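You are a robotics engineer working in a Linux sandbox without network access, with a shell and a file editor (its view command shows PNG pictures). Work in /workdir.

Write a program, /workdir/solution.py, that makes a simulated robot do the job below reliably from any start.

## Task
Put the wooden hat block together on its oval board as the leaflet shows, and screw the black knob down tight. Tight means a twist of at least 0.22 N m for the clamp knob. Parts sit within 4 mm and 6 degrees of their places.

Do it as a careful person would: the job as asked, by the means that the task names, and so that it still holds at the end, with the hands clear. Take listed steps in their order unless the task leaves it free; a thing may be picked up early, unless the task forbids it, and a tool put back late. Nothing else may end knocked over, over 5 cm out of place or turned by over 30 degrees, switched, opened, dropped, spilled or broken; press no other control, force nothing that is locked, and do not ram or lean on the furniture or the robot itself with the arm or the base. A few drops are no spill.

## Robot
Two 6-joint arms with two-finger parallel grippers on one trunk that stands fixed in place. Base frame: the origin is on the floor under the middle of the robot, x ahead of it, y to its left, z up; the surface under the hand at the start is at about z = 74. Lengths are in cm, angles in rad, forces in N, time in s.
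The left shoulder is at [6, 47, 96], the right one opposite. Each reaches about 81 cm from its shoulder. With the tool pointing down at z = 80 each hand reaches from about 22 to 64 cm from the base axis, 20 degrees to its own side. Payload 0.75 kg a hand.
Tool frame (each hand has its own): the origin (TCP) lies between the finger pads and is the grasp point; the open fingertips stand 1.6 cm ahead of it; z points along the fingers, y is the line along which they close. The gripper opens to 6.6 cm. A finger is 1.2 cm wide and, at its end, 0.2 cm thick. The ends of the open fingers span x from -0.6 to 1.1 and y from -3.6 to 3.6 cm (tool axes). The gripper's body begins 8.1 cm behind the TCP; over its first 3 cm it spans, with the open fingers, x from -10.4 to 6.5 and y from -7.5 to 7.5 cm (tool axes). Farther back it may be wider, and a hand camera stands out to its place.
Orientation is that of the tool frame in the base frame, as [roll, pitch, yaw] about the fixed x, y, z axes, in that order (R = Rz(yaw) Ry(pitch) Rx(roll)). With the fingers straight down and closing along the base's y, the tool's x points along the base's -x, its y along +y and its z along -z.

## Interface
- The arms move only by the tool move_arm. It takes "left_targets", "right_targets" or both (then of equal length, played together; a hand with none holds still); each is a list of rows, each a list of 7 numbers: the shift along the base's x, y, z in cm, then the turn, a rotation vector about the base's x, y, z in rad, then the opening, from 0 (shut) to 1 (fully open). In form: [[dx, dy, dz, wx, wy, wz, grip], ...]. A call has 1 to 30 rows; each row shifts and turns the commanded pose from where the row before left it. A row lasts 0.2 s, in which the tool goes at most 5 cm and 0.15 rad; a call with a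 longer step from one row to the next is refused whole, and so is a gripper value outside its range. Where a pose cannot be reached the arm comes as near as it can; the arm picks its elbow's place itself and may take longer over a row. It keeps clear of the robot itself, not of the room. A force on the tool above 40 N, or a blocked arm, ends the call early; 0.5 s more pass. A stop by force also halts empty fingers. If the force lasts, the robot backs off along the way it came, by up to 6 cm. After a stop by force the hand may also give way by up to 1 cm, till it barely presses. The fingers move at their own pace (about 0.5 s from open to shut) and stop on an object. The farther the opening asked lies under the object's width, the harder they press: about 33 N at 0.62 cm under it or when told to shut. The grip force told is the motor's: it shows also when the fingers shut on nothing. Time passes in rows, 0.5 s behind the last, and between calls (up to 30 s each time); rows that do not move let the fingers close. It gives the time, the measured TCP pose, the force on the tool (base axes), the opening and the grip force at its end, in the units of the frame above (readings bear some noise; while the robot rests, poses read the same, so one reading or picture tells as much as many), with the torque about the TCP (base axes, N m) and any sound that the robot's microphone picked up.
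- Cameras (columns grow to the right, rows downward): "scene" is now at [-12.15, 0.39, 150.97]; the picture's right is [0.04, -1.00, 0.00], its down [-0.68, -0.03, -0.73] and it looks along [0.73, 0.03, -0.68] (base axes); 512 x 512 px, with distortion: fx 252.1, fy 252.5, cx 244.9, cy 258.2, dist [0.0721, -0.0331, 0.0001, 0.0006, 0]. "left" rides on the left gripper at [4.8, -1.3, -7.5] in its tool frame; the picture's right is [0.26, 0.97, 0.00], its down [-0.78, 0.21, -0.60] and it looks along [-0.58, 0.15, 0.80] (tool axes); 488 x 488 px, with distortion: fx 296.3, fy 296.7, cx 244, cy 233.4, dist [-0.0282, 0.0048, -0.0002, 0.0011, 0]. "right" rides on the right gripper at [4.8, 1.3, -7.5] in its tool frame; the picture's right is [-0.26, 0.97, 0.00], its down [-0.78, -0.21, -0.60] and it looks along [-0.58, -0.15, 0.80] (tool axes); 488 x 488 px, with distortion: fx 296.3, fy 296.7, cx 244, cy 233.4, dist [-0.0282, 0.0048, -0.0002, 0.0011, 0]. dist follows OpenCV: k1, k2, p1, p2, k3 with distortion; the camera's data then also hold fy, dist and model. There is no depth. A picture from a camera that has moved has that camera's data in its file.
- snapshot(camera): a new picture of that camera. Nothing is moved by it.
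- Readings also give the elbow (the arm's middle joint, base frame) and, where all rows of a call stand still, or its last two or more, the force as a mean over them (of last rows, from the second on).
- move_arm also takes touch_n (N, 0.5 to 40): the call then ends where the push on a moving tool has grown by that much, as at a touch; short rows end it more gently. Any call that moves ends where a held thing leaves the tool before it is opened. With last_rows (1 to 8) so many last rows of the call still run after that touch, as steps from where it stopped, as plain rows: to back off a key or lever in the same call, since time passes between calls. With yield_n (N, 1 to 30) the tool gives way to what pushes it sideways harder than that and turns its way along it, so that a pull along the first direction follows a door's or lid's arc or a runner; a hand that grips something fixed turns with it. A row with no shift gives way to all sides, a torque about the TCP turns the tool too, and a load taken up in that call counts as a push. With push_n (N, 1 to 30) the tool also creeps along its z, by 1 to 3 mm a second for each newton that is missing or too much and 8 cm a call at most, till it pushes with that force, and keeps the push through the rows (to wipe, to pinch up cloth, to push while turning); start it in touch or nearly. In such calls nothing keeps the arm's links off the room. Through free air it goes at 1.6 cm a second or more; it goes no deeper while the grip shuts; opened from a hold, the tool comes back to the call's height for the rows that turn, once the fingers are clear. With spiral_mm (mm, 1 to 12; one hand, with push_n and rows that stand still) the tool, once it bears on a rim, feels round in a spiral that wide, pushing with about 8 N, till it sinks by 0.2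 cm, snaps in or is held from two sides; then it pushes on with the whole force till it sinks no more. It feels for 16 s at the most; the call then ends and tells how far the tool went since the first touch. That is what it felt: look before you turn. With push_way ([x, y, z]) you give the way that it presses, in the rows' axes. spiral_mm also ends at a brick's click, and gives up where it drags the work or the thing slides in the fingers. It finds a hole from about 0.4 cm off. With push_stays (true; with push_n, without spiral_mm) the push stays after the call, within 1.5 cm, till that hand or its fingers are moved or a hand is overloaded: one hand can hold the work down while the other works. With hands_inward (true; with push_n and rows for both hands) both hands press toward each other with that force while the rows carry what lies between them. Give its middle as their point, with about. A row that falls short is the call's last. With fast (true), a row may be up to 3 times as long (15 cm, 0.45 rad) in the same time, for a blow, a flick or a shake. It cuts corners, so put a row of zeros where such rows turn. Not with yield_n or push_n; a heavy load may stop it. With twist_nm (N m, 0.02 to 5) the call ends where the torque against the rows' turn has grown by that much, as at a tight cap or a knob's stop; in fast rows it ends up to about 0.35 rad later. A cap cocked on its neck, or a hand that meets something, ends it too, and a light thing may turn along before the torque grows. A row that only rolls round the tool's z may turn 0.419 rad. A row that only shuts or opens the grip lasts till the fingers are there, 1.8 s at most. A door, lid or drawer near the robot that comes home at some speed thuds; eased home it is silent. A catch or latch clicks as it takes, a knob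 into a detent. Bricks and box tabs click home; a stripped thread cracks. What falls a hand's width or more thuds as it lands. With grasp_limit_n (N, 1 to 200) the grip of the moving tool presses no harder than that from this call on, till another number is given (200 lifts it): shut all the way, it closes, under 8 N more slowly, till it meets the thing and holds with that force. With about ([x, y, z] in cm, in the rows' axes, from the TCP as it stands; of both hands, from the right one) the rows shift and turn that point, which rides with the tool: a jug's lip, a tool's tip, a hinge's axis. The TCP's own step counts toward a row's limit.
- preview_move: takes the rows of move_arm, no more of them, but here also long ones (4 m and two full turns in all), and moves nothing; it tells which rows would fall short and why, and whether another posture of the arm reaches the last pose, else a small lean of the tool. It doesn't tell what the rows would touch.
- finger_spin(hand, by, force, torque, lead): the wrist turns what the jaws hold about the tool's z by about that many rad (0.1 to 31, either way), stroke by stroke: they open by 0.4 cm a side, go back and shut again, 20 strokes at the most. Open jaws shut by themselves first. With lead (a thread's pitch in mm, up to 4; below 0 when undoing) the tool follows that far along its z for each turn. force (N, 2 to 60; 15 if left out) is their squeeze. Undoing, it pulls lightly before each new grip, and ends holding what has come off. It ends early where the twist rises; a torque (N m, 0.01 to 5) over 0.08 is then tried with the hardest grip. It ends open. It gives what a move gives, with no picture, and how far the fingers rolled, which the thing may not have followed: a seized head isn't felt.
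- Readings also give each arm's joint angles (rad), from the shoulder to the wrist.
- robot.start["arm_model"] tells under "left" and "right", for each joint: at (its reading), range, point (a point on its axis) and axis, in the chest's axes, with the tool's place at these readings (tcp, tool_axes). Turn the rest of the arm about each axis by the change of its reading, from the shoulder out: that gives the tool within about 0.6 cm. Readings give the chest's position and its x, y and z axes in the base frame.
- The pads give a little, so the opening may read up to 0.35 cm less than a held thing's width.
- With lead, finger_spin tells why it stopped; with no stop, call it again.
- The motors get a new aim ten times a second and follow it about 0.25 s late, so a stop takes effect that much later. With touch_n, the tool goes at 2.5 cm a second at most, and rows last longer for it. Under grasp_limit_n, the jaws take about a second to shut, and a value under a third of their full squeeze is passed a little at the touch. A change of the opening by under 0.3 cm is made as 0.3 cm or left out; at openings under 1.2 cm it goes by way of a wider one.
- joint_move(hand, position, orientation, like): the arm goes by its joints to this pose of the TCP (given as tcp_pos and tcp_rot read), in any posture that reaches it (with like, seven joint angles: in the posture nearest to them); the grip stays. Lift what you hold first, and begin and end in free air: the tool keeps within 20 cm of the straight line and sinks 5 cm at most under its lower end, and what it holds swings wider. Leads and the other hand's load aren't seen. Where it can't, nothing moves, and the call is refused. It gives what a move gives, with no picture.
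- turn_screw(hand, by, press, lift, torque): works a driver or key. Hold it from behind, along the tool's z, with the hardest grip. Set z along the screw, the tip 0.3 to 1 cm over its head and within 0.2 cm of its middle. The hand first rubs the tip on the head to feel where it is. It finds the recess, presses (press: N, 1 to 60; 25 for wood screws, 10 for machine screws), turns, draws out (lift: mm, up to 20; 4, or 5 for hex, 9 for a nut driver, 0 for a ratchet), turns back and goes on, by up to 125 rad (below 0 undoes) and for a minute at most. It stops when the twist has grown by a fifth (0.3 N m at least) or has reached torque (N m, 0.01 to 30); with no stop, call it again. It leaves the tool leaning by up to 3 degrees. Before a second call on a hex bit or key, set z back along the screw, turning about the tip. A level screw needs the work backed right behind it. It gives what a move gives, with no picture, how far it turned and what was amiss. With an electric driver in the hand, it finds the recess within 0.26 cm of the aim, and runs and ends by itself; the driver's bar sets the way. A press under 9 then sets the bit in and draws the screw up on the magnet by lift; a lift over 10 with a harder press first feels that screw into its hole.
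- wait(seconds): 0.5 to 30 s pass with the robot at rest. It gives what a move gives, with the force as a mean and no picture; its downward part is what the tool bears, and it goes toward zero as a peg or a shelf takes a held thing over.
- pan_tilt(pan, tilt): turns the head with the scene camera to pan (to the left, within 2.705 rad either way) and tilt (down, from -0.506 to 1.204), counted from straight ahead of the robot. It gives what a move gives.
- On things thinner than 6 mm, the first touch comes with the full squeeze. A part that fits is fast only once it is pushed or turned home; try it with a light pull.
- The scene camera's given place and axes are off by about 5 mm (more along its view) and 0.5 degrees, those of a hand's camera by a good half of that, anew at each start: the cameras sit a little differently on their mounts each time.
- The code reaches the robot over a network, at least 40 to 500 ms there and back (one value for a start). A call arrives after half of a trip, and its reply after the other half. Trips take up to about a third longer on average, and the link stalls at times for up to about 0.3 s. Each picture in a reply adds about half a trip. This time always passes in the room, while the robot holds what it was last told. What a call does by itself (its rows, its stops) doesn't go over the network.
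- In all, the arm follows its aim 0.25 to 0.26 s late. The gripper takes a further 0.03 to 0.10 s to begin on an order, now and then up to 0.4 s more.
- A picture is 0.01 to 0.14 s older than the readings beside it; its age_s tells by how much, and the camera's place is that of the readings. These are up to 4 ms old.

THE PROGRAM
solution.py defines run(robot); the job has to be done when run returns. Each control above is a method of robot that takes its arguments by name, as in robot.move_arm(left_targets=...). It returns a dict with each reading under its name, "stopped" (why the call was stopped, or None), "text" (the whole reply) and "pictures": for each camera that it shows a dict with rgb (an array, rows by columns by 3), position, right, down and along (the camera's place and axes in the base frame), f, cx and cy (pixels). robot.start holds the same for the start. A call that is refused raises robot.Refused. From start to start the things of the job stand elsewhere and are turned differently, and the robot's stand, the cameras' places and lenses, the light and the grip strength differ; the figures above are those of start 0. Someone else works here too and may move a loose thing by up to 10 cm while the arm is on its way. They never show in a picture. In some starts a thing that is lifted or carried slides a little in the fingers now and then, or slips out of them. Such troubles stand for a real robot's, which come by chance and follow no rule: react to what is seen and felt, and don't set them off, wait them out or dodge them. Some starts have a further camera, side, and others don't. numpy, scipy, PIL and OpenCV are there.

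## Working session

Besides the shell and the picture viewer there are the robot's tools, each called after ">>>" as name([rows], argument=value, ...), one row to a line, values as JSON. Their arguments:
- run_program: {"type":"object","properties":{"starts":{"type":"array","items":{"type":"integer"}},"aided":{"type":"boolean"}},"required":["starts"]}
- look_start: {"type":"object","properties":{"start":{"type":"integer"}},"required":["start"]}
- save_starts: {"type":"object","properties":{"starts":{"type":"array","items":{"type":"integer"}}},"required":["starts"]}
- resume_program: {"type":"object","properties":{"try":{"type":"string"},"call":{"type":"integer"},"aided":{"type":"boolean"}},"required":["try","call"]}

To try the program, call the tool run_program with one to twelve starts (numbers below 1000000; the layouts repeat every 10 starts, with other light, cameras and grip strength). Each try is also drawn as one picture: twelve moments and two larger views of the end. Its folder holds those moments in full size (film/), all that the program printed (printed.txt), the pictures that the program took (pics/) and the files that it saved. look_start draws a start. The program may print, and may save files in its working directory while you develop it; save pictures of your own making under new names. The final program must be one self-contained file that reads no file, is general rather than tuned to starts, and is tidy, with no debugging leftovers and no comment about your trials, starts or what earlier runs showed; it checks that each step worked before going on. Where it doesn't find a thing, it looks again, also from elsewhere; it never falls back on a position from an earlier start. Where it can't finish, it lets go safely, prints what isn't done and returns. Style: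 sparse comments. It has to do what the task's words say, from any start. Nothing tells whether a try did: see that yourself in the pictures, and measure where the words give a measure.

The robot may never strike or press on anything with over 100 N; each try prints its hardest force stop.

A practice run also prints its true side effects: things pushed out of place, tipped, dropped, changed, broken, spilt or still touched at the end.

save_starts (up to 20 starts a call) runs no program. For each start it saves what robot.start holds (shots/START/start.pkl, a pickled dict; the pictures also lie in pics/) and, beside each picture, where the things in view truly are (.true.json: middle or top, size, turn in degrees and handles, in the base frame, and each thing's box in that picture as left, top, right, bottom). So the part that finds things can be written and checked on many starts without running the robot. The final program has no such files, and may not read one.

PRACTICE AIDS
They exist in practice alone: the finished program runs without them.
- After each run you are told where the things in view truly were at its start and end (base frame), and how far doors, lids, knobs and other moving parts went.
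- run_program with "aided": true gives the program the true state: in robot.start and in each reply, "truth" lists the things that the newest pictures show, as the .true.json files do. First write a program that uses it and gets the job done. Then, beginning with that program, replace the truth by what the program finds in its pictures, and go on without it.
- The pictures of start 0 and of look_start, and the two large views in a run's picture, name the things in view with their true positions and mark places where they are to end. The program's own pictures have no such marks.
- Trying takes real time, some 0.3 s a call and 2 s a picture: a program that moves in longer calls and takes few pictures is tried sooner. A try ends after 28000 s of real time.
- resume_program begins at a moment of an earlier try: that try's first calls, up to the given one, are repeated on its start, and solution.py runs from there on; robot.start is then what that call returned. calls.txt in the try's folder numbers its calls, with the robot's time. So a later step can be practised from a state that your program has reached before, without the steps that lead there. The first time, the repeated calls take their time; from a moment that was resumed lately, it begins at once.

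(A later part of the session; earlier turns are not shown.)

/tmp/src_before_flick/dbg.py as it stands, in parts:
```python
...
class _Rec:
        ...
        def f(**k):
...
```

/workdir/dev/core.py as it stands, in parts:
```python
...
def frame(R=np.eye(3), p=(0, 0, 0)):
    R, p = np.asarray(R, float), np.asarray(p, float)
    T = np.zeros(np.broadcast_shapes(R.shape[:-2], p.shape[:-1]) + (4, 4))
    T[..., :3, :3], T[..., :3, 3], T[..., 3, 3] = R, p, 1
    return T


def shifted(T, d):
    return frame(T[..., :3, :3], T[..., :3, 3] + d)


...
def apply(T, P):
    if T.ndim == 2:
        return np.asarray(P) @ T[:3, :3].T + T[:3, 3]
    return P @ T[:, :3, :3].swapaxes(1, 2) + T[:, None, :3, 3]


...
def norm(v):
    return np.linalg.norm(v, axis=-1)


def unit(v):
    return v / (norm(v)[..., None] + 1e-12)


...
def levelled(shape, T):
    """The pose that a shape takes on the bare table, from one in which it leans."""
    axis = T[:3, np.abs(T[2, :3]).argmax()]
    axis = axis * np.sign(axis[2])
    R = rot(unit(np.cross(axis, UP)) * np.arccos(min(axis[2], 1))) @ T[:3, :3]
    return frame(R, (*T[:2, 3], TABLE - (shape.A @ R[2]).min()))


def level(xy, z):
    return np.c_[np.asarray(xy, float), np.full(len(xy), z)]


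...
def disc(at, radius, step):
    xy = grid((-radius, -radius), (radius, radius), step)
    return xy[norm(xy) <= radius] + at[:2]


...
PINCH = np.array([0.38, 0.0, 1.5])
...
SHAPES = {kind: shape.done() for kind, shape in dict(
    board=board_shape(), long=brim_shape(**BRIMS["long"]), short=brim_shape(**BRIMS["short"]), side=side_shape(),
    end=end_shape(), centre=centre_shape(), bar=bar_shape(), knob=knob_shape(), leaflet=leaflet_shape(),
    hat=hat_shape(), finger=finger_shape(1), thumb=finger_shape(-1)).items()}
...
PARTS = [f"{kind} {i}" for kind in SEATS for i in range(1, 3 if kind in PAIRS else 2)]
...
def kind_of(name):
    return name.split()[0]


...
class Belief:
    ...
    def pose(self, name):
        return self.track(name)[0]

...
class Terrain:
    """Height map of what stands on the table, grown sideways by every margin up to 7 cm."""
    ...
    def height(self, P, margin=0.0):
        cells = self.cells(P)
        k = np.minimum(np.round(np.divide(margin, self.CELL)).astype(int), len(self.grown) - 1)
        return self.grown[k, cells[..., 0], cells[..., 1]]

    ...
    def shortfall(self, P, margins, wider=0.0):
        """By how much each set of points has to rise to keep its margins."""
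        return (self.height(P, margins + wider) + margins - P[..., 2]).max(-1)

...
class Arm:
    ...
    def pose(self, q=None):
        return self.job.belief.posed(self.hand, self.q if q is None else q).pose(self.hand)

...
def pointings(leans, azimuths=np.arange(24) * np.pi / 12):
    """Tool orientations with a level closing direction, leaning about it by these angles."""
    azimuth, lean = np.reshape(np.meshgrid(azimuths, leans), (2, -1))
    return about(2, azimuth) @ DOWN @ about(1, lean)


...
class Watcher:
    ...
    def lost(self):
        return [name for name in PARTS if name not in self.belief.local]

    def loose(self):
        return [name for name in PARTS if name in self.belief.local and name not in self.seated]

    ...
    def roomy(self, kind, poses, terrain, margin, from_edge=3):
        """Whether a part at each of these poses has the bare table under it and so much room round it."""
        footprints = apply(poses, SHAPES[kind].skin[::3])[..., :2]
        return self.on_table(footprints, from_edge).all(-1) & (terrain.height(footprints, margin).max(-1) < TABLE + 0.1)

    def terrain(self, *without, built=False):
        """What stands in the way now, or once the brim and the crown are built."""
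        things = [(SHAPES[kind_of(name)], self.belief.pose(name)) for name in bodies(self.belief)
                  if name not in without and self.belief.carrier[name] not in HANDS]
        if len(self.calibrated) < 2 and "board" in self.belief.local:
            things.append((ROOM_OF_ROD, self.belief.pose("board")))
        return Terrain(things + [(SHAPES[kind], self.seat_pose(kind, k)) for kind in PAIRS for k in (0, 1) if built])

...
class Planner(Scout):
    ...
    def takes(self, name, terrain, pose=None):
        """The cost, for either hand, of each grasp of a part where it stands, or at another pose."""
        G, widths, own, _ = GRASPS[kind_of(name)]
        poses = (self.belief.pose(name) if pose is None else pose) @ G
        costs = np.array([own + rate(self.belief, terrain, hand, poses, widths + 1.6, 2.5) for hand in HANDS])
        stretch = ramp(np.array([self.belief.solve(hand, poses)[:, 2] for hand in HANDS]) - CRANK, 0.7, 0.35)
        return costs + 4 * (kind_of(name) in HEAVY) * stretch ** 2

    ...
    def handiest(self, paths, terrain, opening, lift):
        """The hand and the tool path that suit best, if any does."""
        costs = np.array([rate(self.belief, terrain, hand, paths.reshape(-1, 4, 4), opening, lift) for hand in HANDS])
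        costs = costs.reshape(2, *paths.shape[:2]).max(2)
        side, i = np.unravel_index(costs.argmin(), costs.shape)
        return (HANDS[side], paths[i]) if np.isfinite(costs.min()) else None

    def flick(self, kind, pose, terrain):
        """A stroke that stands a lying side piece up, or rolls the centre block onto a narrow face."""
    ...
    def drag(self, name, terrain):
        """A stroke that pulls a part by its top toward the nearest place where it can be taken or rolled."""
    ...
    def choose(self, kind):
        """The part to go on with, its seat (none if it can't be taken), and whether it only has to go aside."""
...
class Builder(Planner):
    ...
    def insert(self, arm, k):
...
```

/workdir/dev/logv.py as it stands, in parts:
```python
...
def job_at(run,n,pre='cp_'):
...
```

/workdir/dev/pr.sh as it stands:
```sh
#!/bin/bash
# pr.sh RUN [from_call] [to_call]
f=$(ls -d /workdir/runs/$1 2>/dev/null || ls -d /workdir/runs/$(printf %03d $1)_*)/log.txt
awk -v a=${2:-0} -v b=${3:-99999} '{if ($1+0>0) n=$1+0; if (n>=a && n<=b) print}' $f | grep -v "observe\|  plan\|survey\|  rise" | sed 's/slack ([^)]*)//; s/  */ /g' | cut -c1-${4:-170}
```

```bash
cd /workdir/dev; cat src/1_base.py | cut -c1-170; cat /tmp/code.py | cut -c1-200
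```

```text
"""Puts the wooden hat block together on its oval board and screws the clamp knob tight.

Lengths are in cm, angles in rad, and poses are 4 x 4 matrices in the base frame.
"""
import collections
import contextlib
import copy
import itertools

import cv2
import numpy as np
from scipy.spatial import ConvexHull
from scipy.spatial.transform import Rotation

TABLE = 74.0
UP = np.array([0.0, 0.0, 1.0])
HANDS = ("left", "right")


class Trouble(Exception):
    """A step did not work; the job looks again and takes it up afresh."""


# ---------------------------------------------------------------- geometry

def rot(w):
    return cv2.Rodrigues(np.asarray(w, float))[0]


def about(axis, angle):
    """Rotations about the base's x (0), y (1) or z (2), for one angle or many."""
    angle = np.asarray(angle, float)
    R = np.zeros(angle.shape + (3, 3))
    i, j = (axis + 1) % 3, (axis + 2) % 3
    R[..., axis, axis] = 1
    R[..., i, i] = R[..., j, j] = np.cos(angle)
    R[..., j, i], R[..., i, j] = np.sin(angle), -np.sin(angle)
    return R


def frame(R=np.eye(3), p=(0, 0, 0)):
    R, p = np.asarray(R, float), np.asarray(p, float)
    T = np.zeros(np.broadcast_shapes(R.shape[:-2], p.shape[:-1]) + (4, 4))
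    T[..., :3, :3], T[..., :3, 3], T[..., 3, 3] = R, p, 1
    return T


def shifted(T, d):
    return frame(T[..., :3, :3], T[..., :3, 3] + d)


def inv(T):
    return frame(T[:3, :3].T, -T[:3, :3].T @ T[:3, 3])


def apply(T, P):
    if T.ndim == 2:
        return np.asarray(P) @ T[:3, :3].T + T[:3, 3]
    return P @ T[:, :3, :3].swapaxes(1, 2) + T[:, None, :3, 3]


def nudge(T, d):
    return frame(rot(d[3:]) @ T[..., :3, :3], T[..., :3, 3] + d[:3])


def gap(A, B):
    return np.r_[A[:3, 3] - B[:3, 3], Rotation.from_matrix(A[:3, :3] @ B[:3, :3].T).as_rotvec()]


def norm(v):
    return np.linalg.norm(v, axis=-1)


def unit(v):
    return v / (norm(v)[..., None] + 1e-12)


def ramp(v, zero, one):
    return np.clip((v - zero) / (one - zero), 0, 1)


def levelled(shape, T):
    """The pose that a shape takes on the bare table, from one in which it leans."""
    axis = T[:3, np.abs(T[2, :3]).argmax()]
    axis = axis * np.sign(axis[2])
    R = rot(unit(np.cross(axis, UP)) * np.arccos(min(axis[2], 1))) @ T[:3, :3]
    return frame(R, (*T[:2, 3], TABLE - (shape.A @ R[2]).min()))


def level(xy, z):
    return np.c_[np.asarray(xy, float), np.full(len(xy), z)]


def oval(a, b, t):
    return np.c_[a * np.cos(t), b * np.sin(t)]


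def circle(r, at=(0, 0), n=16):
    return oval(r, r, np.arange(n) * 2 * np.pi / n) + at


def rectangle(x, y):
    return np.array([(x, y), (-x, y), (-x, -y), (x, -y)])


def grid(lo, hi, step):
    axes = [np.linspace(a, b, int(np.ceil((b - a) / step)) + 1) for a, b in zip(lo, hi)]
    return np.stack(np.meshgrid(*axes), -1).reshape(-1, len(lo))


def disc(at, radius, step):
    xy = grid((-radius, -radius), (radius, radius), step)
    return xy[norm(xy) <= radius] + at[:2]


# ---------------------------------------------------------------- the things of the job

PLAIN, HOLE, STEEL = range(3)


class Shape:
    """Edges to match against pictures, and convex solids that hide and obstruct."""

    def __init__(self):
        self.edges, self.solids, self.outlines = [], [], {}

    def add_edges(self, A, B, n1, n2, tag):
        crease = (np.sum(n1 * n2, 1) < 0.85) | (tag == HOLE)
        self.edges.append(np.c_[A, B, n1, n2, crease, np.full(len(A), tag)])

    def solid(self, V):
        hull = ConvexHull(V)
        planes = hull.equations[np.unique(hull.equations.round(4), axis=0, return_index=True)[1]]
        mid = (V.min(0) + V.max(0)) / 2
        self.solids.append((planes, V[hull.vertices], mid, norm(V - mid).max()))
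        return hull

    def convex(self, *rings, tag=PLAIN):
        V = np.vstack(rings)
        hull = self.solid(V)
        face, corner = np.nonzero(hull.neighbors > np.arange(len(hull.neighbors))[:, None])
        A, B = (V[hull.simplices[face, (corner + k) % 3]] for k in (1, 2))
        n1, n2 = hull.equations[face, :3], hull.equations[hull.neighbors[face, corner], :3]
        keep = np.sum(n1 * n2, 1) < 1 - 1e-7
        self.add_edges(A[keep], B[keep], n1[keep], n2[keep], tag)
        return self

    def prism(self, xy, height):
        after = np.roll(xy, -1, 0)
        side = unit(np.cross(level(after - xy, 0), UP))
        up = np.tile(UP, (len(xy), 1))
        self.add_edges(level(xy, 0), level(after, 0), side, -up, PLAIN)
        self.add_edges(level(xy, height), level(after, height), side, up, PLAIN)
        self.add_edges(level(xy, 0), level(xy, height), side, np.roll(side, 1, 0), PLAIN)
        return self

    def hole(self, at, radius, z):
        A, up = level(circle(radius, at, 24), z), np.tile(UP, (24, 1))
        self.add_edges(A, np.roll(A, -1, 0), up, up, HOLE)
        return self

    def done(self):
        E = np.vstack(self.edges)
        cuts = np.ceil(norm(E[:, 3:6] - E[:, :3]) + 1e-6).astype(int)
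        step = (np.arange(cuts.sum()) - np.repeat(np.cumsum(cuts) - cuts, cuts))[:, None]
        E = np.repeat(E, cuts, 0)
        piece = (E[:, 3:6] - E[:, :3]) / np.repeat(cuts, cuts)[:, None]
        self.A, self.B = E[:, :3] + piece * step, E[:, :3] + piece * (step + 1)
        self.n1, self.n2, self.crease, self.tag = E[:, 6:9], E[:, 9:12], E[:, 12] > 0, E[:, 13].astype(int)
        cells = np.floor(self.A / 0.9)
        self.skin = self.A[np.unique(cells, axis=0, return_index=True)[1]]
        self.height = self.A[:, 2].max()
        self.core = UP * self.A[self.tag == PLAIN, 2].max() / 2
        return self


FEET, BOARD_TOP, PIN_TOP, ROD_TOP = 0.2, 1.6, 3.2, 13.3
LONG_PIN, SHORT_PIN = (5.93, 8.721), (10.684, 4.024)
BRIMS = {"long": dict(outer=(14.07, 12.645), inner=(9.411, 7.962), spans=(0.88, 0.875), middle=-np.pi / 2,
                      origin=(0, -8.8), holes=((5.92, -0.043), (-5.92, -0.043))),
         "short": dict(outer=(14.052, 12.539), inner=(9.31, 7.861), spans=(0.677, 0.673), middle=0.0,
                       origin=(10.65, 0), holes=((0.031, 4.024), (0.031, -4.024)))}


def board_shape():
    xy = oval(15.2, 13.7, np.arange(96) * np.pi / 48)
    shape = Shape().prism(xy, BOARD_TOP)
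    shape.solid(np.r_[level(xy[::2], 0), level(xy[::2], BOARD_TOP)])
    for at in np.r_[rectangle(*LONG_PIN), rectangle(*SHORT_PIN)]:
        shape.convex(level(circle(0.375, at), BOARD_TOP), level(circle(0.375, at), PIN_TOP - 0.22),
                     level(circle(0.26, at), PIN_TOP), tag=STEEL)
    return shape.convex(level(circle(0.385), BOARD_TOP), level(circle(0.375), ROD_TOP - 0.08),
                        level(circle(0.29), ROD_TOP), tag=STEEL)


def brim_shape(outer, inner, spans, middle, origin, holes):
    out, within = (oval(*axes, middle + np.linspace(-s, s, 33)) - origin for axes, s in zip((outer, inner), spans))
    shape = Shape().prism(np.r_[out, within[::-1]], 2.2)
    for i in range(0, 32, 4):
        xy = np.r_[out[i:i + 5:2], within[i:i + 5:4]]
        shape.solid(np.r_[level(xy, 0), level(xy, 2.2)])
    for at in holes:
        shape.hole(at, 0.453, 2.2)
    return shape


def side_shape():
    rings = []
    for z, inset in [(0, 0)] + [(6.594 + 2.606 * np.sin(u), 2.345 * (1 - np.cos(u)))
                                for u in np.linspace(0, np.pi / 2, 8)]:
        a, b = np.array([9.143, 7.589]) - inset - 0.0142 * z
        t = np.arcsin(2.366 / b)
        rings.append(level(oval(a, b, np.linspace(t - np.pi, -t, 25)) + (0, 5.05), z))
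    return Shape().convex(*rings)


def end_shape():
    rings = [level([(-2.684, 2.396), (-2.684, -2.396)], z) for z in (0, 8.4)]
    for z, inset in [(0, 0)] + [(6.488 + 2.712 * np.sin(u), 2.096 * (1 - np.cos(u)))
                                for u in np.linspace(0, 0.7825, 4)]:
        a, b = np.array([9.21, 7.691]) - inset - 0.0243 * z
        t = np.arcsin(2.396 / b)
        rings.append(level(oval(a, b, np.linspace(-t, t, 7)) - (6.5, 0), z))
    return Shape().convex(*rings)


def centre_shape():
    return Shape().convex(level(rectangle(3.39, 2.0), 0), level(rectangle(3.79, 2.4), 1.4),
                          level(rectangle(3.8, 2.4), 8.4)).hole((0, 0), 0.477, 8.4)


def bar_shape():
    xy = oval(1, 1, (np.arange(40) + 0.5) * np.pi / 20)
    xy = np.sign(xy) * np.sqrt(np.abs(xy))
    rings = [level(xy * (6.63 - inset, 2.358 - inset), z) for z, inset in ((0, 0.05), (1.33, 0), (1.81, 0.13))]
    return Shape().convex(*rings, level(xy * (3.0, 1.06), 2.0)).hole((0, 0), 0.478, 2.0)


def knob_shape():
    shape = Shape().convex(level(circle(1.81, n=24), 0.76), level(circle(1.81, n=24), 1.87),
                           level(circle(1.69, n=24), 2.0)).hole((0, 0), 0.426, 2.0)
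    return shape.convex(level(circle(0.8), 0), level(circle(0.8), 0.76), tag=STEEL)


def leaflet_shape():
    return Shape().convex(level(rectangle(21, 9.65), 0), level(rectangle(21, 0.1) + (0, 4.5), 26.5))


def hat_shape():
    shape = Shape().convex(level(circle(14), 0), level(circle(14), 2))
    return shape.convex(level(circle(9.5), 2), level(circle(8.5), 9), level(circle(6), 11.5))


def finger_ring(sign, z, x0, x1, thickness):
    return [(x, sign * y, z) for x in (x0, x1) for y in ((1.6 - z) * 0.097, thickness)]


FINGER = ((1.6, -0.12, 0.88, 0.16), (-3.5, -1.94, 1.9, 2.38), (-4.6, -2.4, 3.0, 2.8), (-5.8, -2.7, 3.2, 3.0),
          (-8.1, -2.2, 2.4, 3.0))
PINCH = np.array([0.38, 0.0, 1.5])


def finger_shape(sign):
    shape = Shape().convex(*(finger_ring(sign, *ring) for ring in FINGER[:2]))
    shape.solid(np.vstack([finger_ring(sign, *ring) for ring in FINGER[1:]]))
    return shape


SHAPES = {kind: shape.done() for kind, shape in dict(
    board=board_shape(), long=brim_shape(**BRIMS["long"]), short=brim_shape(**BRIMS["short"]), side=side_shape(),
    end=end_shape(), centre=centre_shape(), bar=bar_shape(), knob=knob_shape(), leaflet=leaflet_shape(),
    hat=hat_shape(), finger=finger_shape(1), thumb=finger_shape(-1)).items()}

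# The leaflet's order, with each kind's place on the board; a pair's second place is half a turn on.
SEATS = dict(long=(0, -8.678, BOARD_TOP), short=(10.653, 0, BOARD_TOP), side=(0, -5.15, BOARD_TOP),
             end=(6.53, 0, BOARD_TOP), centre=(0, 0, BOARD_TOP), bar=(0, 0, 10.0), knob=(0, 0, 12.0))
PAIRS = ("long", "short", "side", "end")
HEAVY = ("side", "end", "centre")
PARTS = [f"{kind} {i}" for kind in SEATS for i in range(1, 3 if kind in PAIRS else 2)]
TITLES = dict(long="long brim piece", short="short brim piece", side="crown side piece", end="crown end piece",
              centre="centre block", bar="crease bar", knob="clamp knob")


def kind_of(name):
    return name.split()[0]


def title(name):
    return TITLES[kind_of(name)]


def seats_of(kind):
    count = 12 if kind == "knob" else 2
    return frame(about(2, np.arange(count) * 2 * np.pi / count)) @ frame(p=SEATS[kind])


# ---------------------------------------------------------------- the arm's kinematics

SHOULDERS = {"left": np.array([6.0, 47.0, 96.0]), "right": np.array([6.0, -47.0, 96.0])}
DECK = np.array([21.5, 0.0, 81.5])  # the front edge of the robot's deck, with the room that it keeps from it
UPPER_ARM, FOREARM, WRIST = np.array([5.955, 0.0, 30.0]), 30.0, 19.975
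CRANK = np.arctan2(UPPER_ARM[0], UPPER_ARM[2])
DOWN, OPEN = about(1, np.pi), 6.6
PARKED = {hand: frame(about(2, 0.2 * side) @ DOWN, (27, 56 * side, 108)) for hand, side in zip(HANDS, (1, -1))}


def forward(hand, q):
    """The tool's pose at these joint angles, and its motion per joint."""
    point, R, axes, points = SHOULDERS[hand], np.eye(3), [], []
    links = (UP * 0, UPPER_ARM, UP * FOREARM, UP * 0, UP * 0, UP * WRIST)
    for angle, axis, link in zip(q, (2, 1, 1, 2, 1, 2), links):
        axes.append(R[:, axis])
        points.append(point)
        R = R @ about(axis, angle)
        point = point + R @ link
    return frame(R, point), np.c_[np.cross(axes, point - np.array(points)), axes].T


def backward(hand, T):
    """Joint angles for one tool pose or many; out of reach the elbow comes out straight."""
    w = T[..., :3, 3] - T[..., :3, 2] * WRIST - SHOULDERS[hand]
    upper = norm(UPPER_ARM)
    bend = np.arccos(np.clip((np.sum(w * w, -1) - upper ** 2 - FOREARM ** 2) / (2 * upper * FOREARM), -1, 1))
    pan = np.arctan2(w[..., 1], w[..., 0])
    pitch = np.arctan2(norm(w[..., :2]), w[..., 2]) - np.arctan2(FOREARM * np.sin(bend), upper + FOREARM * np.cos(bend))
    M = (about(2, pan) @ about(1, pitch + bend)).swapaxes(-1, -2) @ T[..., :3, :3]
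    return np.stack([pan, pitch - CRANK, bend + CRANK, np.arctan2(M[..., 1, 2], M[..., 0, 2]),
                     np.arccos(np.clip(M[..., 2, 2], -1, 1)), np.arctan2(M[..., 2, 1], -M[..., 2, 0])], -1)


def strain(q, spare=1.0):
    """How awkward a posture is; infinite near a joint's end, a straight elbow or a straight wrist."""
    _, pitch, elbow, twist, wrist, roll = np.moveaxis(q, -1, 0)
    bend = elbow - CRANK
    fit = ((bend > 0.16 + 0.18 * spare) & (bend < 2.65) & (pitch < 1.2 - 0.04 * spare) & (pitch > -1.3)
           & (np.abs(twist) < 2.2 - 0.4 * spare) & (wrist > 0.2 + 0.15 * spare) & (wrist < 2.17 - 0.1 * spare)
           & (np.abs(roll) < 3.03 - 0.15 * spare))
    cost = ramp(bend, 0.7, 0.3) ** 2 + ramp(wrist, 0.7, 0.3) ** 2 + 0.3 * ramp(np.abs(roll), 2.3, 2.9)
    return np.where(fit, cost + 0.2 * twist ** 2, np.inf)
def touchers(name,d,inset,leans):
    T,shape=job.belief.pose(name),SHAPES[kind_of(name)]
    y=T[:3,:3]@d; y=np.array([y,-y]); x=unit(np.cross(UP,y))
    R=np.stack([x,y,np.cross(x,y)],-1)[:,None]@about(1,leans)
    return R.reshape(-1,3,3)
def best(paths,opening,name):
    terrain=job.terrain(name); n,m=paths.shape[:2]
    costs=np.array([rate(job.belief,terrain,h,paths.reshape(-1,4,4),opening,1.0).reshape(n,m).max(1) for h in HANDS])
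    side,i=np.unravel_index(costs.argmin(),costs.shape); _p('BEST',costs.min(),HANDS[side],paths[i,0,:3,2]); return HANDS[side],i,costs.min()
def go(hand,name,T,opening):
    arm=job.work_with(hand); arm.opening=opening; before=job.belief.pose(name)
    arm.travel(shifted(T,3*UP)); job.belief.loosen(name,FREE); job.observe(job.look(hand),[name])
    fix=job.belief.pose(name)@inv(before); arm.settle(shifted(fix@T,1.2*UP),.2); return arm,fix
TIP=np.array([.38,0,1.6])
def support(R,opening):
    tips=np.array([(x,y*(opening/2+.08),1.6) for x in (-.12,.88) for y in (1,-1)]); W=np.einsum('nij,kj->nki',R,tips)
    w=np.exp(-(W[...,2]-W[...,2].min(1,keepdims=True))/.05); return np.einsum('nk,nki->ni',w/w.sum(1,keepdims=True),W)
def inset_now(arm,name,opening,foot):
    b=copy.deepcopy(job.belief); b.loosen(name,FREE*(2,2,2,4,4,4)); b,sh=fit(b,_S['shot'],[name]); T=b.pose(arm.hand)
    _p('INSET',(apply(inv(b.pose(name)),T[:3,3]+support(T[None,:3,:3],opening)[0])-foot).round(2),sh); job.belief=b
def rock(name,inset,way,speed,opening=None,tilt=.2,press=1.0,e=UP):
    T,shape=job.belief.pose(name),SHAPES[kind_of(name)]
    D=np.array([(1,0,0),(-1,0,0),(0,1,0),(0,-1,0)],float); d=D[np.argmax(D@T[2,:3])]
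    foot=shape.core+e*((shape.A-shape.core)@e).min(); edge=apply(T,foot+d*(shape.A@d).max())
    u=unit(T[:3,:3]@e*(1,1,0)); h=edge[2]-TABLE
    P=np.array([edge-a*u-b*UP for a,b in ((-inset,press),*way)])
    if opening is not None: R=touchers(name,np.cross(e,d),0,[0]); R=rot(np.cross(u,UP)*-.06)@R; R=R[R[:,:,0]@u>0]
    else: opening=0; R=rot(np.cross(u,UP)*tilt)@touchers(name,e,0,np.radians(np.arange(-20,21,5)))
    paths=frame(R[:,None],P[None]-support(R,opening)[:,None]); hand,i,c=best(paths,opening,name)
    if not np.isfinite(c): return _P('NO ROCK')
    arm,fix=go(hand,name,shifted(paths[i,0],.5*UP),opening); path=fix@paths[i]
    arm.glide(path[0],.4); job.look(hand); _keep(job,_S['shot'],'rock'); inset_now(arm,name,opening,foot)
    along=np.r_[0,np.cumsum(norm(np.diff(path[:,:3,3],axis=0)))]; q=arm.solve(path); at=np.r_[np.arange(speed,along[-1],speed),along[-1]]
    arm.play(np.stack([np.interp(at,along,j) for j in q.T],1)); job.look(hand); _keep(job,_S['shot'],'rock'); tip=arm.pose()[:3,3]+support(arm.pose()[None,:3,:3],opening)[0]-apply(fix,edge)
    _p('ROCK','back %.2f down %.2f'%(-tip@u,-tip[2]),job.reply[hand+'_force'],_trs(job,name))
    if tip[2]<-1: arm.glide(shifted(arm.pose(),-2.5*u+.5*UP),.6)
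    job.belief.forget(name); arm.rise(9); job.look(hand); _keep(job,_S['shot'],'rock'); _P('ROCKED',d,inset,way,speed,opening,_trs(job,name)); job.last_seen[name]=P[-2,:2]
def drag(name,move,turn,press=.7,opening=4.5):
    T,shape=job.belief.pose(name),SHAPES[kind_of(name)]
    D=np.array([(1,0,0),(-1,0,0),(0,1,0),(0,-1,0)],float); d=D[np.argmax(D@T[2,:3])]
    top=apply(T,d*((shape.A@d).max()-press)+4.2*UP); R=touchers(name,np.cross(d,UP),0,np.radians(np.arange(-45,46,5)))
    t=np.linspace(0,1,8); RR=about(2,turn*t)[None]@R[:,None]
    paths=frame(RR,top+t[:,None]*np.r_[move,0]-RR@TIP); hand,i,c=best(paths[:,::7],opening,name)
    if not np.isfinite(c): return _P('NO DRAG')
    arm,fix=go(hand,name,paths[i,0],opening); path=fix@paths[i]; a=_trs(job,name)
    arm.glide(path[0],.4); arm.play(arm.paced(path,.6)); _p('DRAG',_f(gap(arm.pose(),arm.pose(arm.aim))),job.reply[hand+'_force'])
    job.belief.forget(name); arm.rise(6); job.look(hand); _keep(job,_S['shot'],'drag'); _P('DRAGGED',move,turn,a,'->',_trs(job,name)); job.last_seen[name]=path[-1,:2,3]
def knock(name,d):
    T=job.belief.pose(name); u=T[:3,:3]@d; y=np.cross(UP,u); y=np.array([y,-y]); R=(np.stack([np.cross(UP,y),y,0*y-UP],-1)[:,None]@about(1,np.radians(np.arange(-30,31,5)))).reshape(-1,3,3)
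    P=T[:3,3]+np.array([a*u+b*UP for a,b in ((-4.8,6.0),(-2.7,6.0),(-1.2,7.4),(.5,8.2),(2.5,8.5),(4.5,8.3))]); paths=frame(R[:,None],P[None]-(R@TIP)[:,None]); hand,i,c=best(paths,2.5,name)
    arm=job.work_with(hand); arm.opening=2.5; arm.travel(shifted(paths[i,0],4*UP)); arm.glide(paths[i,0],.7); arm.play(arm.paced(paths[i],.7)); job.belief.forget(name); arm.rise(6); job.last_seen[name
    job.look(hand); _P('KNOCKED',_trs(job,name))
def find(name):
    job.dropped.add(name); job.survey(); job.hunt(name)
def place(name,xy,yaw):
    stop=frame(about(2,np.radians(yaw)),(*xy,TABLE)); G,w,own,sq=GRASPS[kind_of(name)]
    def plan(*a):
        t=job.terrain(name); c=job.takes(name,t)+np.array([rate(job.belief,t,h,stop@G,OPEN,3) for h in HANDS]); s,i=np.unravel_index(c.argmin(),c.shape); return Plan(c[s,i],HANDS[s],i,stop)
    job.plan=plan; p,above=job.approach(name,0,False); job.set_down(job.pick(name,p,above),stop); del job.plan
def lay(name,xy,yaw,sign):
    R=about(2,np.radians(yaw))@about(0,sign*1.12); stop=frame(R,(*xy,TABLE+.3-(SHAPES[kind_of(name)].A@R[2]).min())); up=frame(about(2,np.radians(yaw)),(*xy,TABLE+3))
    G,w,own,sq=GRASPS[kind_of(name)]
    def plan(*a):
        t=job.terrain(name); c=job.takes(name,t)+np.array([rate(job.belief,t,h,up@G,OPEN,3)+strain(job.belief.solve(h,stop@G))+strain(job.belief.solve(h,stop@G@frame(p=(0,0,-5)))) for h in HANDS]); s,
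    job.plan=plan; p,above=job.approach(name,0,False); arm=job.pick(name,p,above); del job.plan
    arm.travel(job.tool_for(arm,up)); arm.glide([job.tool_for(arm,stop,1.5),job.tool_for(arm,stop)],1.0)
    home=job.tool_for(arm,up,9); arm.load=None; job.belief.forget(name); arm.grip(OPEN); away=arm.pose()@frame(p=(0,0,-5)); arm.glide(away,.7); arm.play(arm.paced(arm.line(away,home),1.5)); job.last_s
    job.look(arm.hand); _P('LAID',_trs(job,name))
job.survey()
name='side 2'
C=((1.5,1.2),(3.0,1.9),(5.5,2.8))
def tryit(name,xy,yaw,sign,**k):
    try: lay(name,xy,yaw,sign)
    except Trouble as t:
        _P('NOLAY',yaw,sign,t); job.recover(); job.survey(); return
    find(name)
    for inset in (.7,.7,.6):
        T=job.belief.pose(name)
        if name in job.dropped and abs(T[2,1])>.9:
            rock(name,inset,C,2.5,e=UP if name[0]=='s' else np.array([-1.,0,0])*np.sign(T[1,0])); find(name)
for xy,yaw,sign in (((42,-22),-160,1),((42,-22),45,-1),((44,-22),-135,1),((44,-26),90,-1),((44,-26),-90,1),((42,-22),0,-1)):
    if name not in job.dropped: tryit(name,xy,yaw,sign)
tryit('centre 1',(40,-44),90,1)
```

```bash
cd /workdir/dev; diff /tmp/src_before_flick/4_job.py src/4_job.py | grep '^<' | head -70; cat ed.py; cat build.py
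```

```text
<         elif pose[2, 2] > 0.997 and pose[2, 3] < TABLE + 0.8:
<             upright = frame(about(2, np.arctan2(pose[1, 0], pose[0, 0])), np.r_[pose[:2, 3], TABLE])
<             self.belief.put(name, upright, RESTING * 0.6)
<                     return self.dropped.discard(name)
<     def takes(self, name, terrain):
<         """The cost, for either hand, of each grasp of a part where it stands."""
<         poses = self.belief.pose(name) @ G
<         skin = apply(stops, SHAPES[kind].skin[::3]) * (1, 1, 0) + TABLE * UP
<         clear = terrain.shortfall(skin, np.zeros(skin.shape[1]), margin) < 0.1
<         stops = stops[self.on_table(skin[..., :2], 3).all(1) & clear]
<         """The part to go on with, its seat, and whether it only has to go aside for now."""
<             later = self.terrain(*loose, built=True)
<                 hemmed = list(SEATS).index(kind_of(name)) > list(SEATS).index(kind) and np.isinf(self.takes(name, later)).all()
<         names = [name for name in loose if kind_of(name) == kind]
<         if np.isfinite(min(costs.values())):
<             return *min(costs, key=with_partner), False
<         for name, other in itertools.product(names, loose):
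<         for name in self.dropped.intersection(names):
<             self.lose(name)
<         raise Trouble(f"no {TITLES[kind]} is within reach")
<         arm, (G, width) = self.arms[plan.hand], (field[plan.grasp] for field in GRASPS[kind_of(name)][:2])
<         T, opening = self.belief.pose(name) @ G, arm.opening
<         off = gap(inv(arm.pose()) @ self.belief.pose(name) @ G, np.eye(4)) * (1, 0, 1, 0, 1, 0)
<         terrain = self.terrain()
<         costs = np.array([rate(self.belief, terrain, hand, shifted(T, 0.5 * UP), opening, above + 1) for hand in HANDS])
<         if not np.isfinite(costs).any():
<         side, i = np.unravel_index(costs.argmin(), costs.shape)
<         arm = self.work_with(HANDS[side])
<         arm.travel(shifted(T[i], (above + 1) * UP))
<         arm.settle(shifted(T[i], above * UP), 0.2)
<         return arm, T[i]
<         azimuth, lean = np.reshape(np.meshgrid(np.arange(24) * np.pi / 12, np.linspace(-0.5, 0.5, 7)), (2, -1))
<         R, height = about(2, azimuth) @ DOWN @ about(1, lean), self.miss(name, self.seated[name])[2]
<         azimuth, lean = np.reshape(np.meshgrid((-np.pi / 2, np.pi / 2), np.linspace(-0.7, 0.7, 15)), (2, -1))
<         R = about(2, azimuth) @ DOWN @ about(1, lean)
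<         arm, T = self.reach_in(self.belief.pose("board") @ frame(R, SEATS["bar"] - R @ (PINCH - depth * UP)), 3.6, depth + 1.5)
<             except (Trouble, self.robot.Refused) as trouble:
B,V,M,J,D=('/workdir/dev/src/'+f for f in ('1_base.py','2_vision.py','3_motion.py','4_job.py','dbg.py'))
def sub(path, old, new, n=1):
    s=open(path).read(); assert s.count(old)==n,(path,old,s.count(old)); open(path,'w').write(s.replace(old,new))
def between(path,a,b,new):
    s=open(path).read(); i=s.index(a); j=s.index(b,i); open(path,'w').write(s[:i]+new+s[j:])
import sys,glob
src=''.join(open(f).read() for f in sorted(glob.glob('/workdir/dev/src/[0-9]_*.py')))
open('/workdir/dev/core.py','w').write(src)
mode=sys.argv[1] if len(sys.argv)>1 else None
if mode=='final': open('/workdir/solution.py','w').write(src)
elif mode: open('/workdir/solution.py','w').write(src+'\n\n'+open('/workdir/dev/src/dbg.py').read()+''.join('\n\n'+open(f).read() for f in sys.argv[2:]))
```

```bash
cd /workdir/dev; cat > /tmp/o1.py <<'E'
import sys; sys.path.insert(0,'/workdir/dev')
from logv import *
import time
for run,n in (('036_start26',242),('036_start27',217),('036_start27',213)):
    job=job_at(run,n); print(run,n,'dropped',job.dropped,'lost',job.lost(),'seated',list(job.seated))
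    kind=next(kind_of(x) for x in PARTS if x not in job.seated)
    if not any(kind_of(x)==kind for x in job.loose()): continue
    t=time.time(); r=job.choose(kind); print(' choose',r,'%.1f'%(time.time()-t))
    name=r[0]; T=job.belief.pose(name); print(' pose',T[:3,3].round(1),T[2,:3].round(2))
    terr=job.terrain(name); t=time.time(); f=job.flick(kind,T,terr); print(' flick',f and (f[0],f[1][:,:3,3].round(1)),'%.1f'%(time.time()-t))
    t=time.time(); f=job.drag(name,terr); print(' drag',f and (f[0],f[1][[0,-1],:3,3].round(1),f[1][0,:3,2].round(2)),'%.1f'%(time.time()-t))
E
python /tmp/o1.py; ./pr.sh 036_start26 225 260 200; ./pr.sh 036_start27 195 240 200
```

```text
036_start26 242 dropped {'end 2'} lost [] seated ['long 2', 'long 1', 'short 1', 'short 2', 'side 1', 'side 2']
 choose ('end 2', None, False) 0.8
 pose [65.2  1.9 76.9] [-0.99 -0.16 -0.05]
 flick None 0.0
 drag None 1.3
036_start27 217 dropped {'side 1'} lost [] seated ['long 2', 'long 1', 'short 2', 'short 1']
 choose ('side 1', None, False) 1.0
 pose [68.2  4.8 76.8] [0.29 0.88 0.37]
 flick None 0.0
 drag None 0.0
036_start27 213 dropped {'side 1'} lost [] seated ['long 2', 'long 1', 'short 2', 'short 1']
 choose ('side 1', None, False) 0.8
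 pose [68.2  4.8 76.8] [0.28 0.88 0.37]
 flick None 0.0
 drag None 0.0
 225 543.9 glide (-0.30 0.19 -0.87 | 0.1 0.7 -0.0) F [2.0, -1.4, -5.8]
 226 545.4 glide (-0.14 0.12 -0.25 | 0.0 0.5 -0.0) F [-0.3, -0.3, -5.2]
 227 545.4 held end 2 w 5.08 in hand (-0.07 0.03 0.02 | -0.8 -0.0 -0.3) 0 miss 
 233 554.0 NOTE move_arm stopped in row 1 (left hand): the held thing left the tool; the commanded pose is now the measured o []
 233 554.0 TROUBLE ('the crown end piece left the fingers',) ['run', 'work', 'advance', 'step', 'insert', 'travel', 'play'] [('end 2', '(55.0 6.5 87.2 -112)', 0.0)]
 233 554.0 CHECKPOINT () real 652
 236 560.7 HUNT end 2
 238 568.2 SPOT end 2 True core [66.1 6. 76.9] tilt 93 yaw -32 T[41.8, 51.7, 78.2] tilt 0 yaw 93.0 T[66.3, 5.8, 76.6] tilt 93 yaw -32.0
 238 568.2 CHECKPOINT () real 672
 242 582.1 AUDIT () set() long2(-0.09 -0.10 -0.00 | -0.1 -0.0 -0.3) long1(-0.05 -0.01 -0.00 | -0.0 -0.0 -1.0) short1(0.03 -0.11 -0.00 | 0.0 -0.0 -0.1) short2(0.03 -0.09 0.01 | 0.0 0.0 0.1) side1(0.16 
 242 582.1 CHECKPOINT () real 685
 246 591.5 inspect end 1 (41.6 51.9 74.0 93)
 248 597.7 settle 1 (0.93 0.14 0.97 | 0.5 -1.6 -0.1) lag [ -2. -16. -10. -4. 5. 0.]
 249 597.7 PICK end 1 0 0.70 left at [-0. 0. 6.3] lean 0 (41.6 51.9 74.0 93) 
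 251 605.1 settle 2 (-0.07 -0.03 -0.03 | 0.1 -0.1 -0.1) lag [ -2. -17. -3. -2. -1. -1.]
 252 607.6 glide (-0.04 0.09 -0.04 | -0.1 0.1 -0.3) F [0.8, 0.5, 1.8]
 253 609.8 grip 0.00 -> 5.08 23.5
 254 612.0 NOTE move_arm stopped in row 5 (left hand): the held thing left the tool; the commanded pose is now the measured o []
 254 612.0 TROUBLE ('the crown end piece left the fingers',) ['work', 'advance', 'step', 'pick', 'rise', 'glide', 'play'] [('end 1', '(41.3 52.0 76.5 92)', 0.0)]
 254 612.0 CHECKPOINT () real 714
 257 616.9 HUNT end 1
 259 622.2 SPOT end 1 True core [41. 52.4 78.2] tilt 0 yaw 94 T[41.2, 52.3, 78.2] tilt 0 yaw 94.0 T[66.3, 5.8, 76.6] tilt 93 yaw -32.0
 259 622.2 CHECKPOINT () real 734
 196 470.2 settle 1 (-0.24 -0.01 0.05 | 0.3 0.3 0.1) lag [ -0. -28. 2. -1. -4. -1.]
 197 470.2 PICK side 1 1 2.92 right at [1. 0.1 6.1] lean 35 (68.7 -31.2 74.0 177) 
 199 477.4 settle 2 (-0.10 0.01 0.23 | 0.1 -0.1 0.1) lag [ 1. -30. 10. -6. -4. 5.]
 200 480.2 glide (-0.07 0.18 0.18 | 0.2 -0.2 -0.0) F [2.1, -0.4, 2.1]
 201 481.7 grip 0.00 -> 4.90 33.5
 203 484.4 glide (-0.25 0.08 -0.42 | -0.1 0.9 -0.3) F [2.0, 1.2, -2.8]
 204 484.4 held side 1 w 4.42 in hand (-0.95 0.04 1.76 | -2.2 3.1 -1.4) 0 miss 
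 207 496.2 NOTE move_arm stopped in row 29 (right hand): the held thing left the tool; the commanded pose is now the measured []
 207 496.2 TROUBLE ('the crown side piece left the fingers',) ['run', 'work', 'advance', 'step', 'insert', 'travel', 'play'] [('side 1', '(45.5 3.1 83.5 -180)', 0.0)]
 207 496.2 CHECKPOINT () real 570
 211 508.3 HUNT side 1
 213 515.1 SPOT side 1 True core [65. 5.4 79.2] tilt 68 yaw -78 T[31.4, 13.3, 78.6] tilt 0 yaw 90.0 T[63.5, 4.3, 78.4] tilt 69 yaw -78.0
 213 515.1 CHECKPOINT () real 591
 217 528.7 AUDIT () set() long2(0.05 -0.06 -0.00 | -0.1 -0.0 0.6) long1(-0.03 -0.05 0.03 | -0.0 -0.0 0.0) short2(0.05 0.02 0.02 | -0.0 -0.0 0.6) short1(0.00 -0.03 0.02 | -0.0 -0.0 0.2)
 217 528.7 CHECKPOINT () real 603
 221 540.9 inspect side 2 (32.0 13.3 74.0 90)
 223 546.6 settle 1 (-0.23 -0.19 -0.08 | -0.1 -0.2 -0.2) lag [ -2. -21. -10. -2. 8. 2.]
 224 546.6 PICK side 2 0 2.21 right at [-1. 0.1 6.1] lean 30 (32.0 13.3 74.0 90) 
 225 550.6 settle 1 (-0.15 -0.00 -0.12 | -0.3 0.4 0.3) lag [ -2. -21. -10. -2. 8. 2.]
 226 553.4 glide (-0.03 0.09 0.15 | -0.1 0.2 0.1) F [0.3, 1.3, 2.5]
 227 554.9 grip 0.00 -> 4.96 33.1
 229 557.4 glide (-0.26 -0.50 -1.43 | -2.1 0.8 0.3) F [0.7, 0.5, -7.6]
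 230 558.8 glide (0.13 0.11 0.20 | 0.3 -0.4 -0.1) F [7.4, 12.8, -6.0]
 231 558.8 held side 2 w 4.96 in hand (0.17 -0.05 0.01 | 0.9 -0.5 -0.5) 2 miss 
 238 577.9 held side 2 w 4.92 in hand (-0.00 -0.14 0.09 | 1.8 0.2 -0.8) 4 miss (0.18 0.81 5.02 | 2.3 -0.6 1.2)
```

```bash
cd /workdir/dev; cat > /tmp/o2.py <<'E'
import sys; sys.path.insert(0,'/workdir/dev')
from logv import *
import time
for run,n in (('036_start26',242),('036_start27',217)):
    self=job=job_at(run,n); name=list(job.dropped)[0]; terrain=job.terrain(name)
    print('board',job.belief.pose('board')[:3,3].round(1),'edge',job.edge.round(2)[[0,1,2,3]], [ (n,job.belief.pose(n)[:2,3].round(0)) for n in job.loose()+['hat','leaflet']])
    kind, pose = kind_of(name), self.belief.pose(name)
    shape = SHAPES[kind]
    moves = level(disc(np.zeros(2), 30, 3.0), 0)
    moves = moves[np.argsort(norm(moves))[1:]]
    goals, R = shifted(levelled(shape, pose), moves), pointings(np.radians(np.arange(-30, 61, 5)))
    skin, own = apply(pose, shape.skin), Terrain([(shape, pose)])
    ok=self.roomy(kind, goals, terrain, 1.5); print('roomy',ok.sum(), self.roomy(kind, goals, terrain, 0.5).sum())
    for move, goal in list(zip(moves[ok],goals[ok]))[:40]:
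        passing = skin + np.linspace(0, 1, 12)[:, None, None] * move
        overlaps = terrain.shortfall(passing, np.zeros(len(skin)))
        tk=np.isfinite(self.takes(name, terrain, goal)).any(); fl=bool(self.flick(kind, goal, terrain))
        top = apply(pose, shape.core) - 0.7 * unit(move)
        top[2] = own.height(top) - 0.6
        way = top + np.linspace(0, min(norm(move) + 2, 7), 8)[:, None] * unit(move)
        stroke = self.handiest(frame(R[:, None], way - (R @ PINCH)[:, None]), terrain, 0, 3) if tk or fl else '-'
        print(move[:2],'ov %.1f %.1f'%(overlaps[0],overlaps.max()),tk,fl,stroke and stroke[0])
E
python /tmp/o2.py; ls /workdir/runs/036_start26 /workdir/runs/036_start27 | grep -v "cp_\|sp_"
```

```text
board [44.3  7.8 74.2] edge [[  0.     1.   -72.  ]
 [ -1.     0.    23.  ]
 [ -0.89   0.45 -10.73]
 [  1.    -0.   -95.  ]] [('end 1', array([42., 52.])), ('end 2', array([65.,  2.])), ('centre 1', array([ 47., -37.])), ('bar 1', array([49., 41.])), ('knob 1', array([51., 28.])), ('hat', array([81., 54.])), ('leaflet', array([82., 12.]))]
roomy 75 92
[0. 3.] ov 0.1 0.1 False False -
[ 0. -3.] ov 0.1 0.1 False False -
[-3.  0.] ov 0.1 0.1 False False -
[-3.  3.] ov 0.1 0.1 False False -
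[-3. -3.] ov 0.1 0.1 False False -
[0. 6.] ov 0.1 0.1 False False -
[ 0. -6.] ov 0.1 0.1 False False -
[-3.  6.] ov 0.1 0.1 True False None
[-3. -6.] ov 0.1 0.1 False False -
[0. 9.] ov 0.1 0.1 False False -
[ 0. -9.] ov 0.1 0.1 False False -
[-3. -9.] ov 0.1 0.1 True False None
[-3.  9.] ov 0.1 0.1 True False None
[-6. -9.] ov 0.1 0.1 True False None
[  0. -12.] ov 0.1 0.1 False False -
[ 0. 12.] ov 0.1 0.1 False False -
[-3. 12.] ov 0.1 0.1 True False None
[ -3. -12.] ov 0.1 0.1 True False None
[ -6. -12.] ov 0.1 0.1 True False None
[ 0. 15.] ov 0.1 0.1 True False None
[  0. -15.] ov 0.1 0.1 True False None
[ -3. -15.] ov 0.1 0.1 True False None
[-3. 15.] ov 0.1 0.1 True False None
[ -6. -15.] ov 0.1 0.1 True False None
[ -9. -15.] ov 0.1 0.1 True False None
[ 0. 18.] ov 0.1 0.1 True False None
[  0. -18.] ov 0.1 0.1 True False None
[ -3. -18.] ov 0.1 0.1 True False None
[-3. 18.] ov 0.1 0.1 True False None
[ -6. -18.] ov 0.1 0.1 True False None
[-6. 18.] ov 0.1 0.1 True False None
[ -9. -18.] ov 0.1 0.1 True False None
[ 0. 21.] ov 0.1 0.1 True False None
[  0. -21.] ov 0.1 0.1 True False None
[  3. -21.] ov 0.1 0.1 True False None
[ -3. -21.] ov 0.1 0.1 True False None
[-3. 21.] ov 0.1 0.1 True False None
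[-12. -18.] ov 0.1 0.1 True False None
[-6. 21.] ov 0.1 0.1 True False None
[ -6. -21.] ov 0.1 0.1 True False None
board [48.6 -3.2 74.2] edge [[ -1.     0.    24.  ]
 [  1.    -0.   -96.  ]
 [  0.98   0.2  -89.83]
 [  0.     1.   -63.  ]] [('side 1', array([68.,  5.])), ('side 2', array([32., 13.])), ('end 1', array([ 44., -24.])), ('end 2', array([55., 17.])), ('centre 1', array([ 45., -41.])), ('bar 1', array([49., 28.])), ('knob 1', array([49., 47.])), ('hat', array([84., 45.])), ('leaflet', array([79.,  4.]))]
roomy 5 11
[-3. 24.] ov 0.4 2.9 False False -
[-3. 27.] ov 0.4 0.4 False False -
[-24.  18.] ov 0.4 8.4 False False -
[ 0. 30.] ov 0.4 0.4 False False -
[  0. -30.] ov 0.4 2.2 False False -
/workdir/runs/036_start26:
calls.txt
film
film.png
log.pkl
log.txt
pics
printed.txt
solution.py

/workdir/runs/036_start27:
calls.txt
film
film.png
log.pkl
log.txt
pics
printed.txt
solution.py
```

```bash
cd /workdir/dev; cat plansim.py | cut -c1-200 | head -30; grep -n "TURNS" src/2_vision.py
```

```text
import sys; sys.path.insert(0,'/workdir/dev')
from logv import *
def world(start,rng=None):
    st=pickle.load(open(f'/workdir/shots/{start}/start.pkl','rb'))
    class R: Refused=Exception
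    R.start=st; job=Job(R); 
    things={}
    for s in (start,start+10,start+20):
        for f in glob.glob(f'/workdir/shots/{s}/pics/*.true.json'):
            d=json.load(open(f)); d=d['things'] if isinstance(d,dict) else d
            for t in d:
                if t['name'] in NAMES and s==start or t['name'] in NAMES and not any(k[0]==t['name'] and norm(np.subtract(k[1:],t['centre'][:2]))<4 for k in things):
                    if not any(k[0]==t['name'] and norm(np.subtract(k[1:],t['centre'][:2]))<4 for k in things): things[(t['name'],*t['centre'][:2])]=t
    cnt={}
    for kind,T in truth_poses(things.values()):
        cnt[kind]=cnt.get(kind,0)+1
        if kind=='board': T[2,3]=74.2
        job.belief.put(kind if kind in('board','leaflet') else f'{kind} {cnt[kind]}',T,RESTING)
    by=job.belief.pose('board')[1,3]
    job.belief.put('leaflet',shifted(job.belief.pose('leaflet'),(1.2,0,0)) if 'leaflet' in job.belief.local else frame(about(2,-np.pi/2),(81,by,74)),RESTING)
    job.belief.put('hat',frame(p=(81,by+43,74)),RESTING)
    job.edge=np.array([(-1,0,24),(1,0,-90),(0,1,-66),(0,-1,-50.)])
    return job
def yaw(T): return np.degrees(np.arctan2(T[1,0],T[0,0]))
if __name__=='__main__':
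  for start in map(int,sys.argv[1:]):
    job=world(start); B=job.belief.pose('board'); out=[]; t=time.time()
    for kind in SEATS:
        n=0
        while sum(kind_of(x)==kind for x in job.seated)<(2 if kind in PAIRS else 1):
373:TURNS = dict(board=(np.pi, 16), long=(2 * np.pi, 48), short=(2 * np.pi, 40), side=(2 * np.pi, 40), end=(2 * np.pi, 20),
383:    span, steps = TURNS[kind]
```

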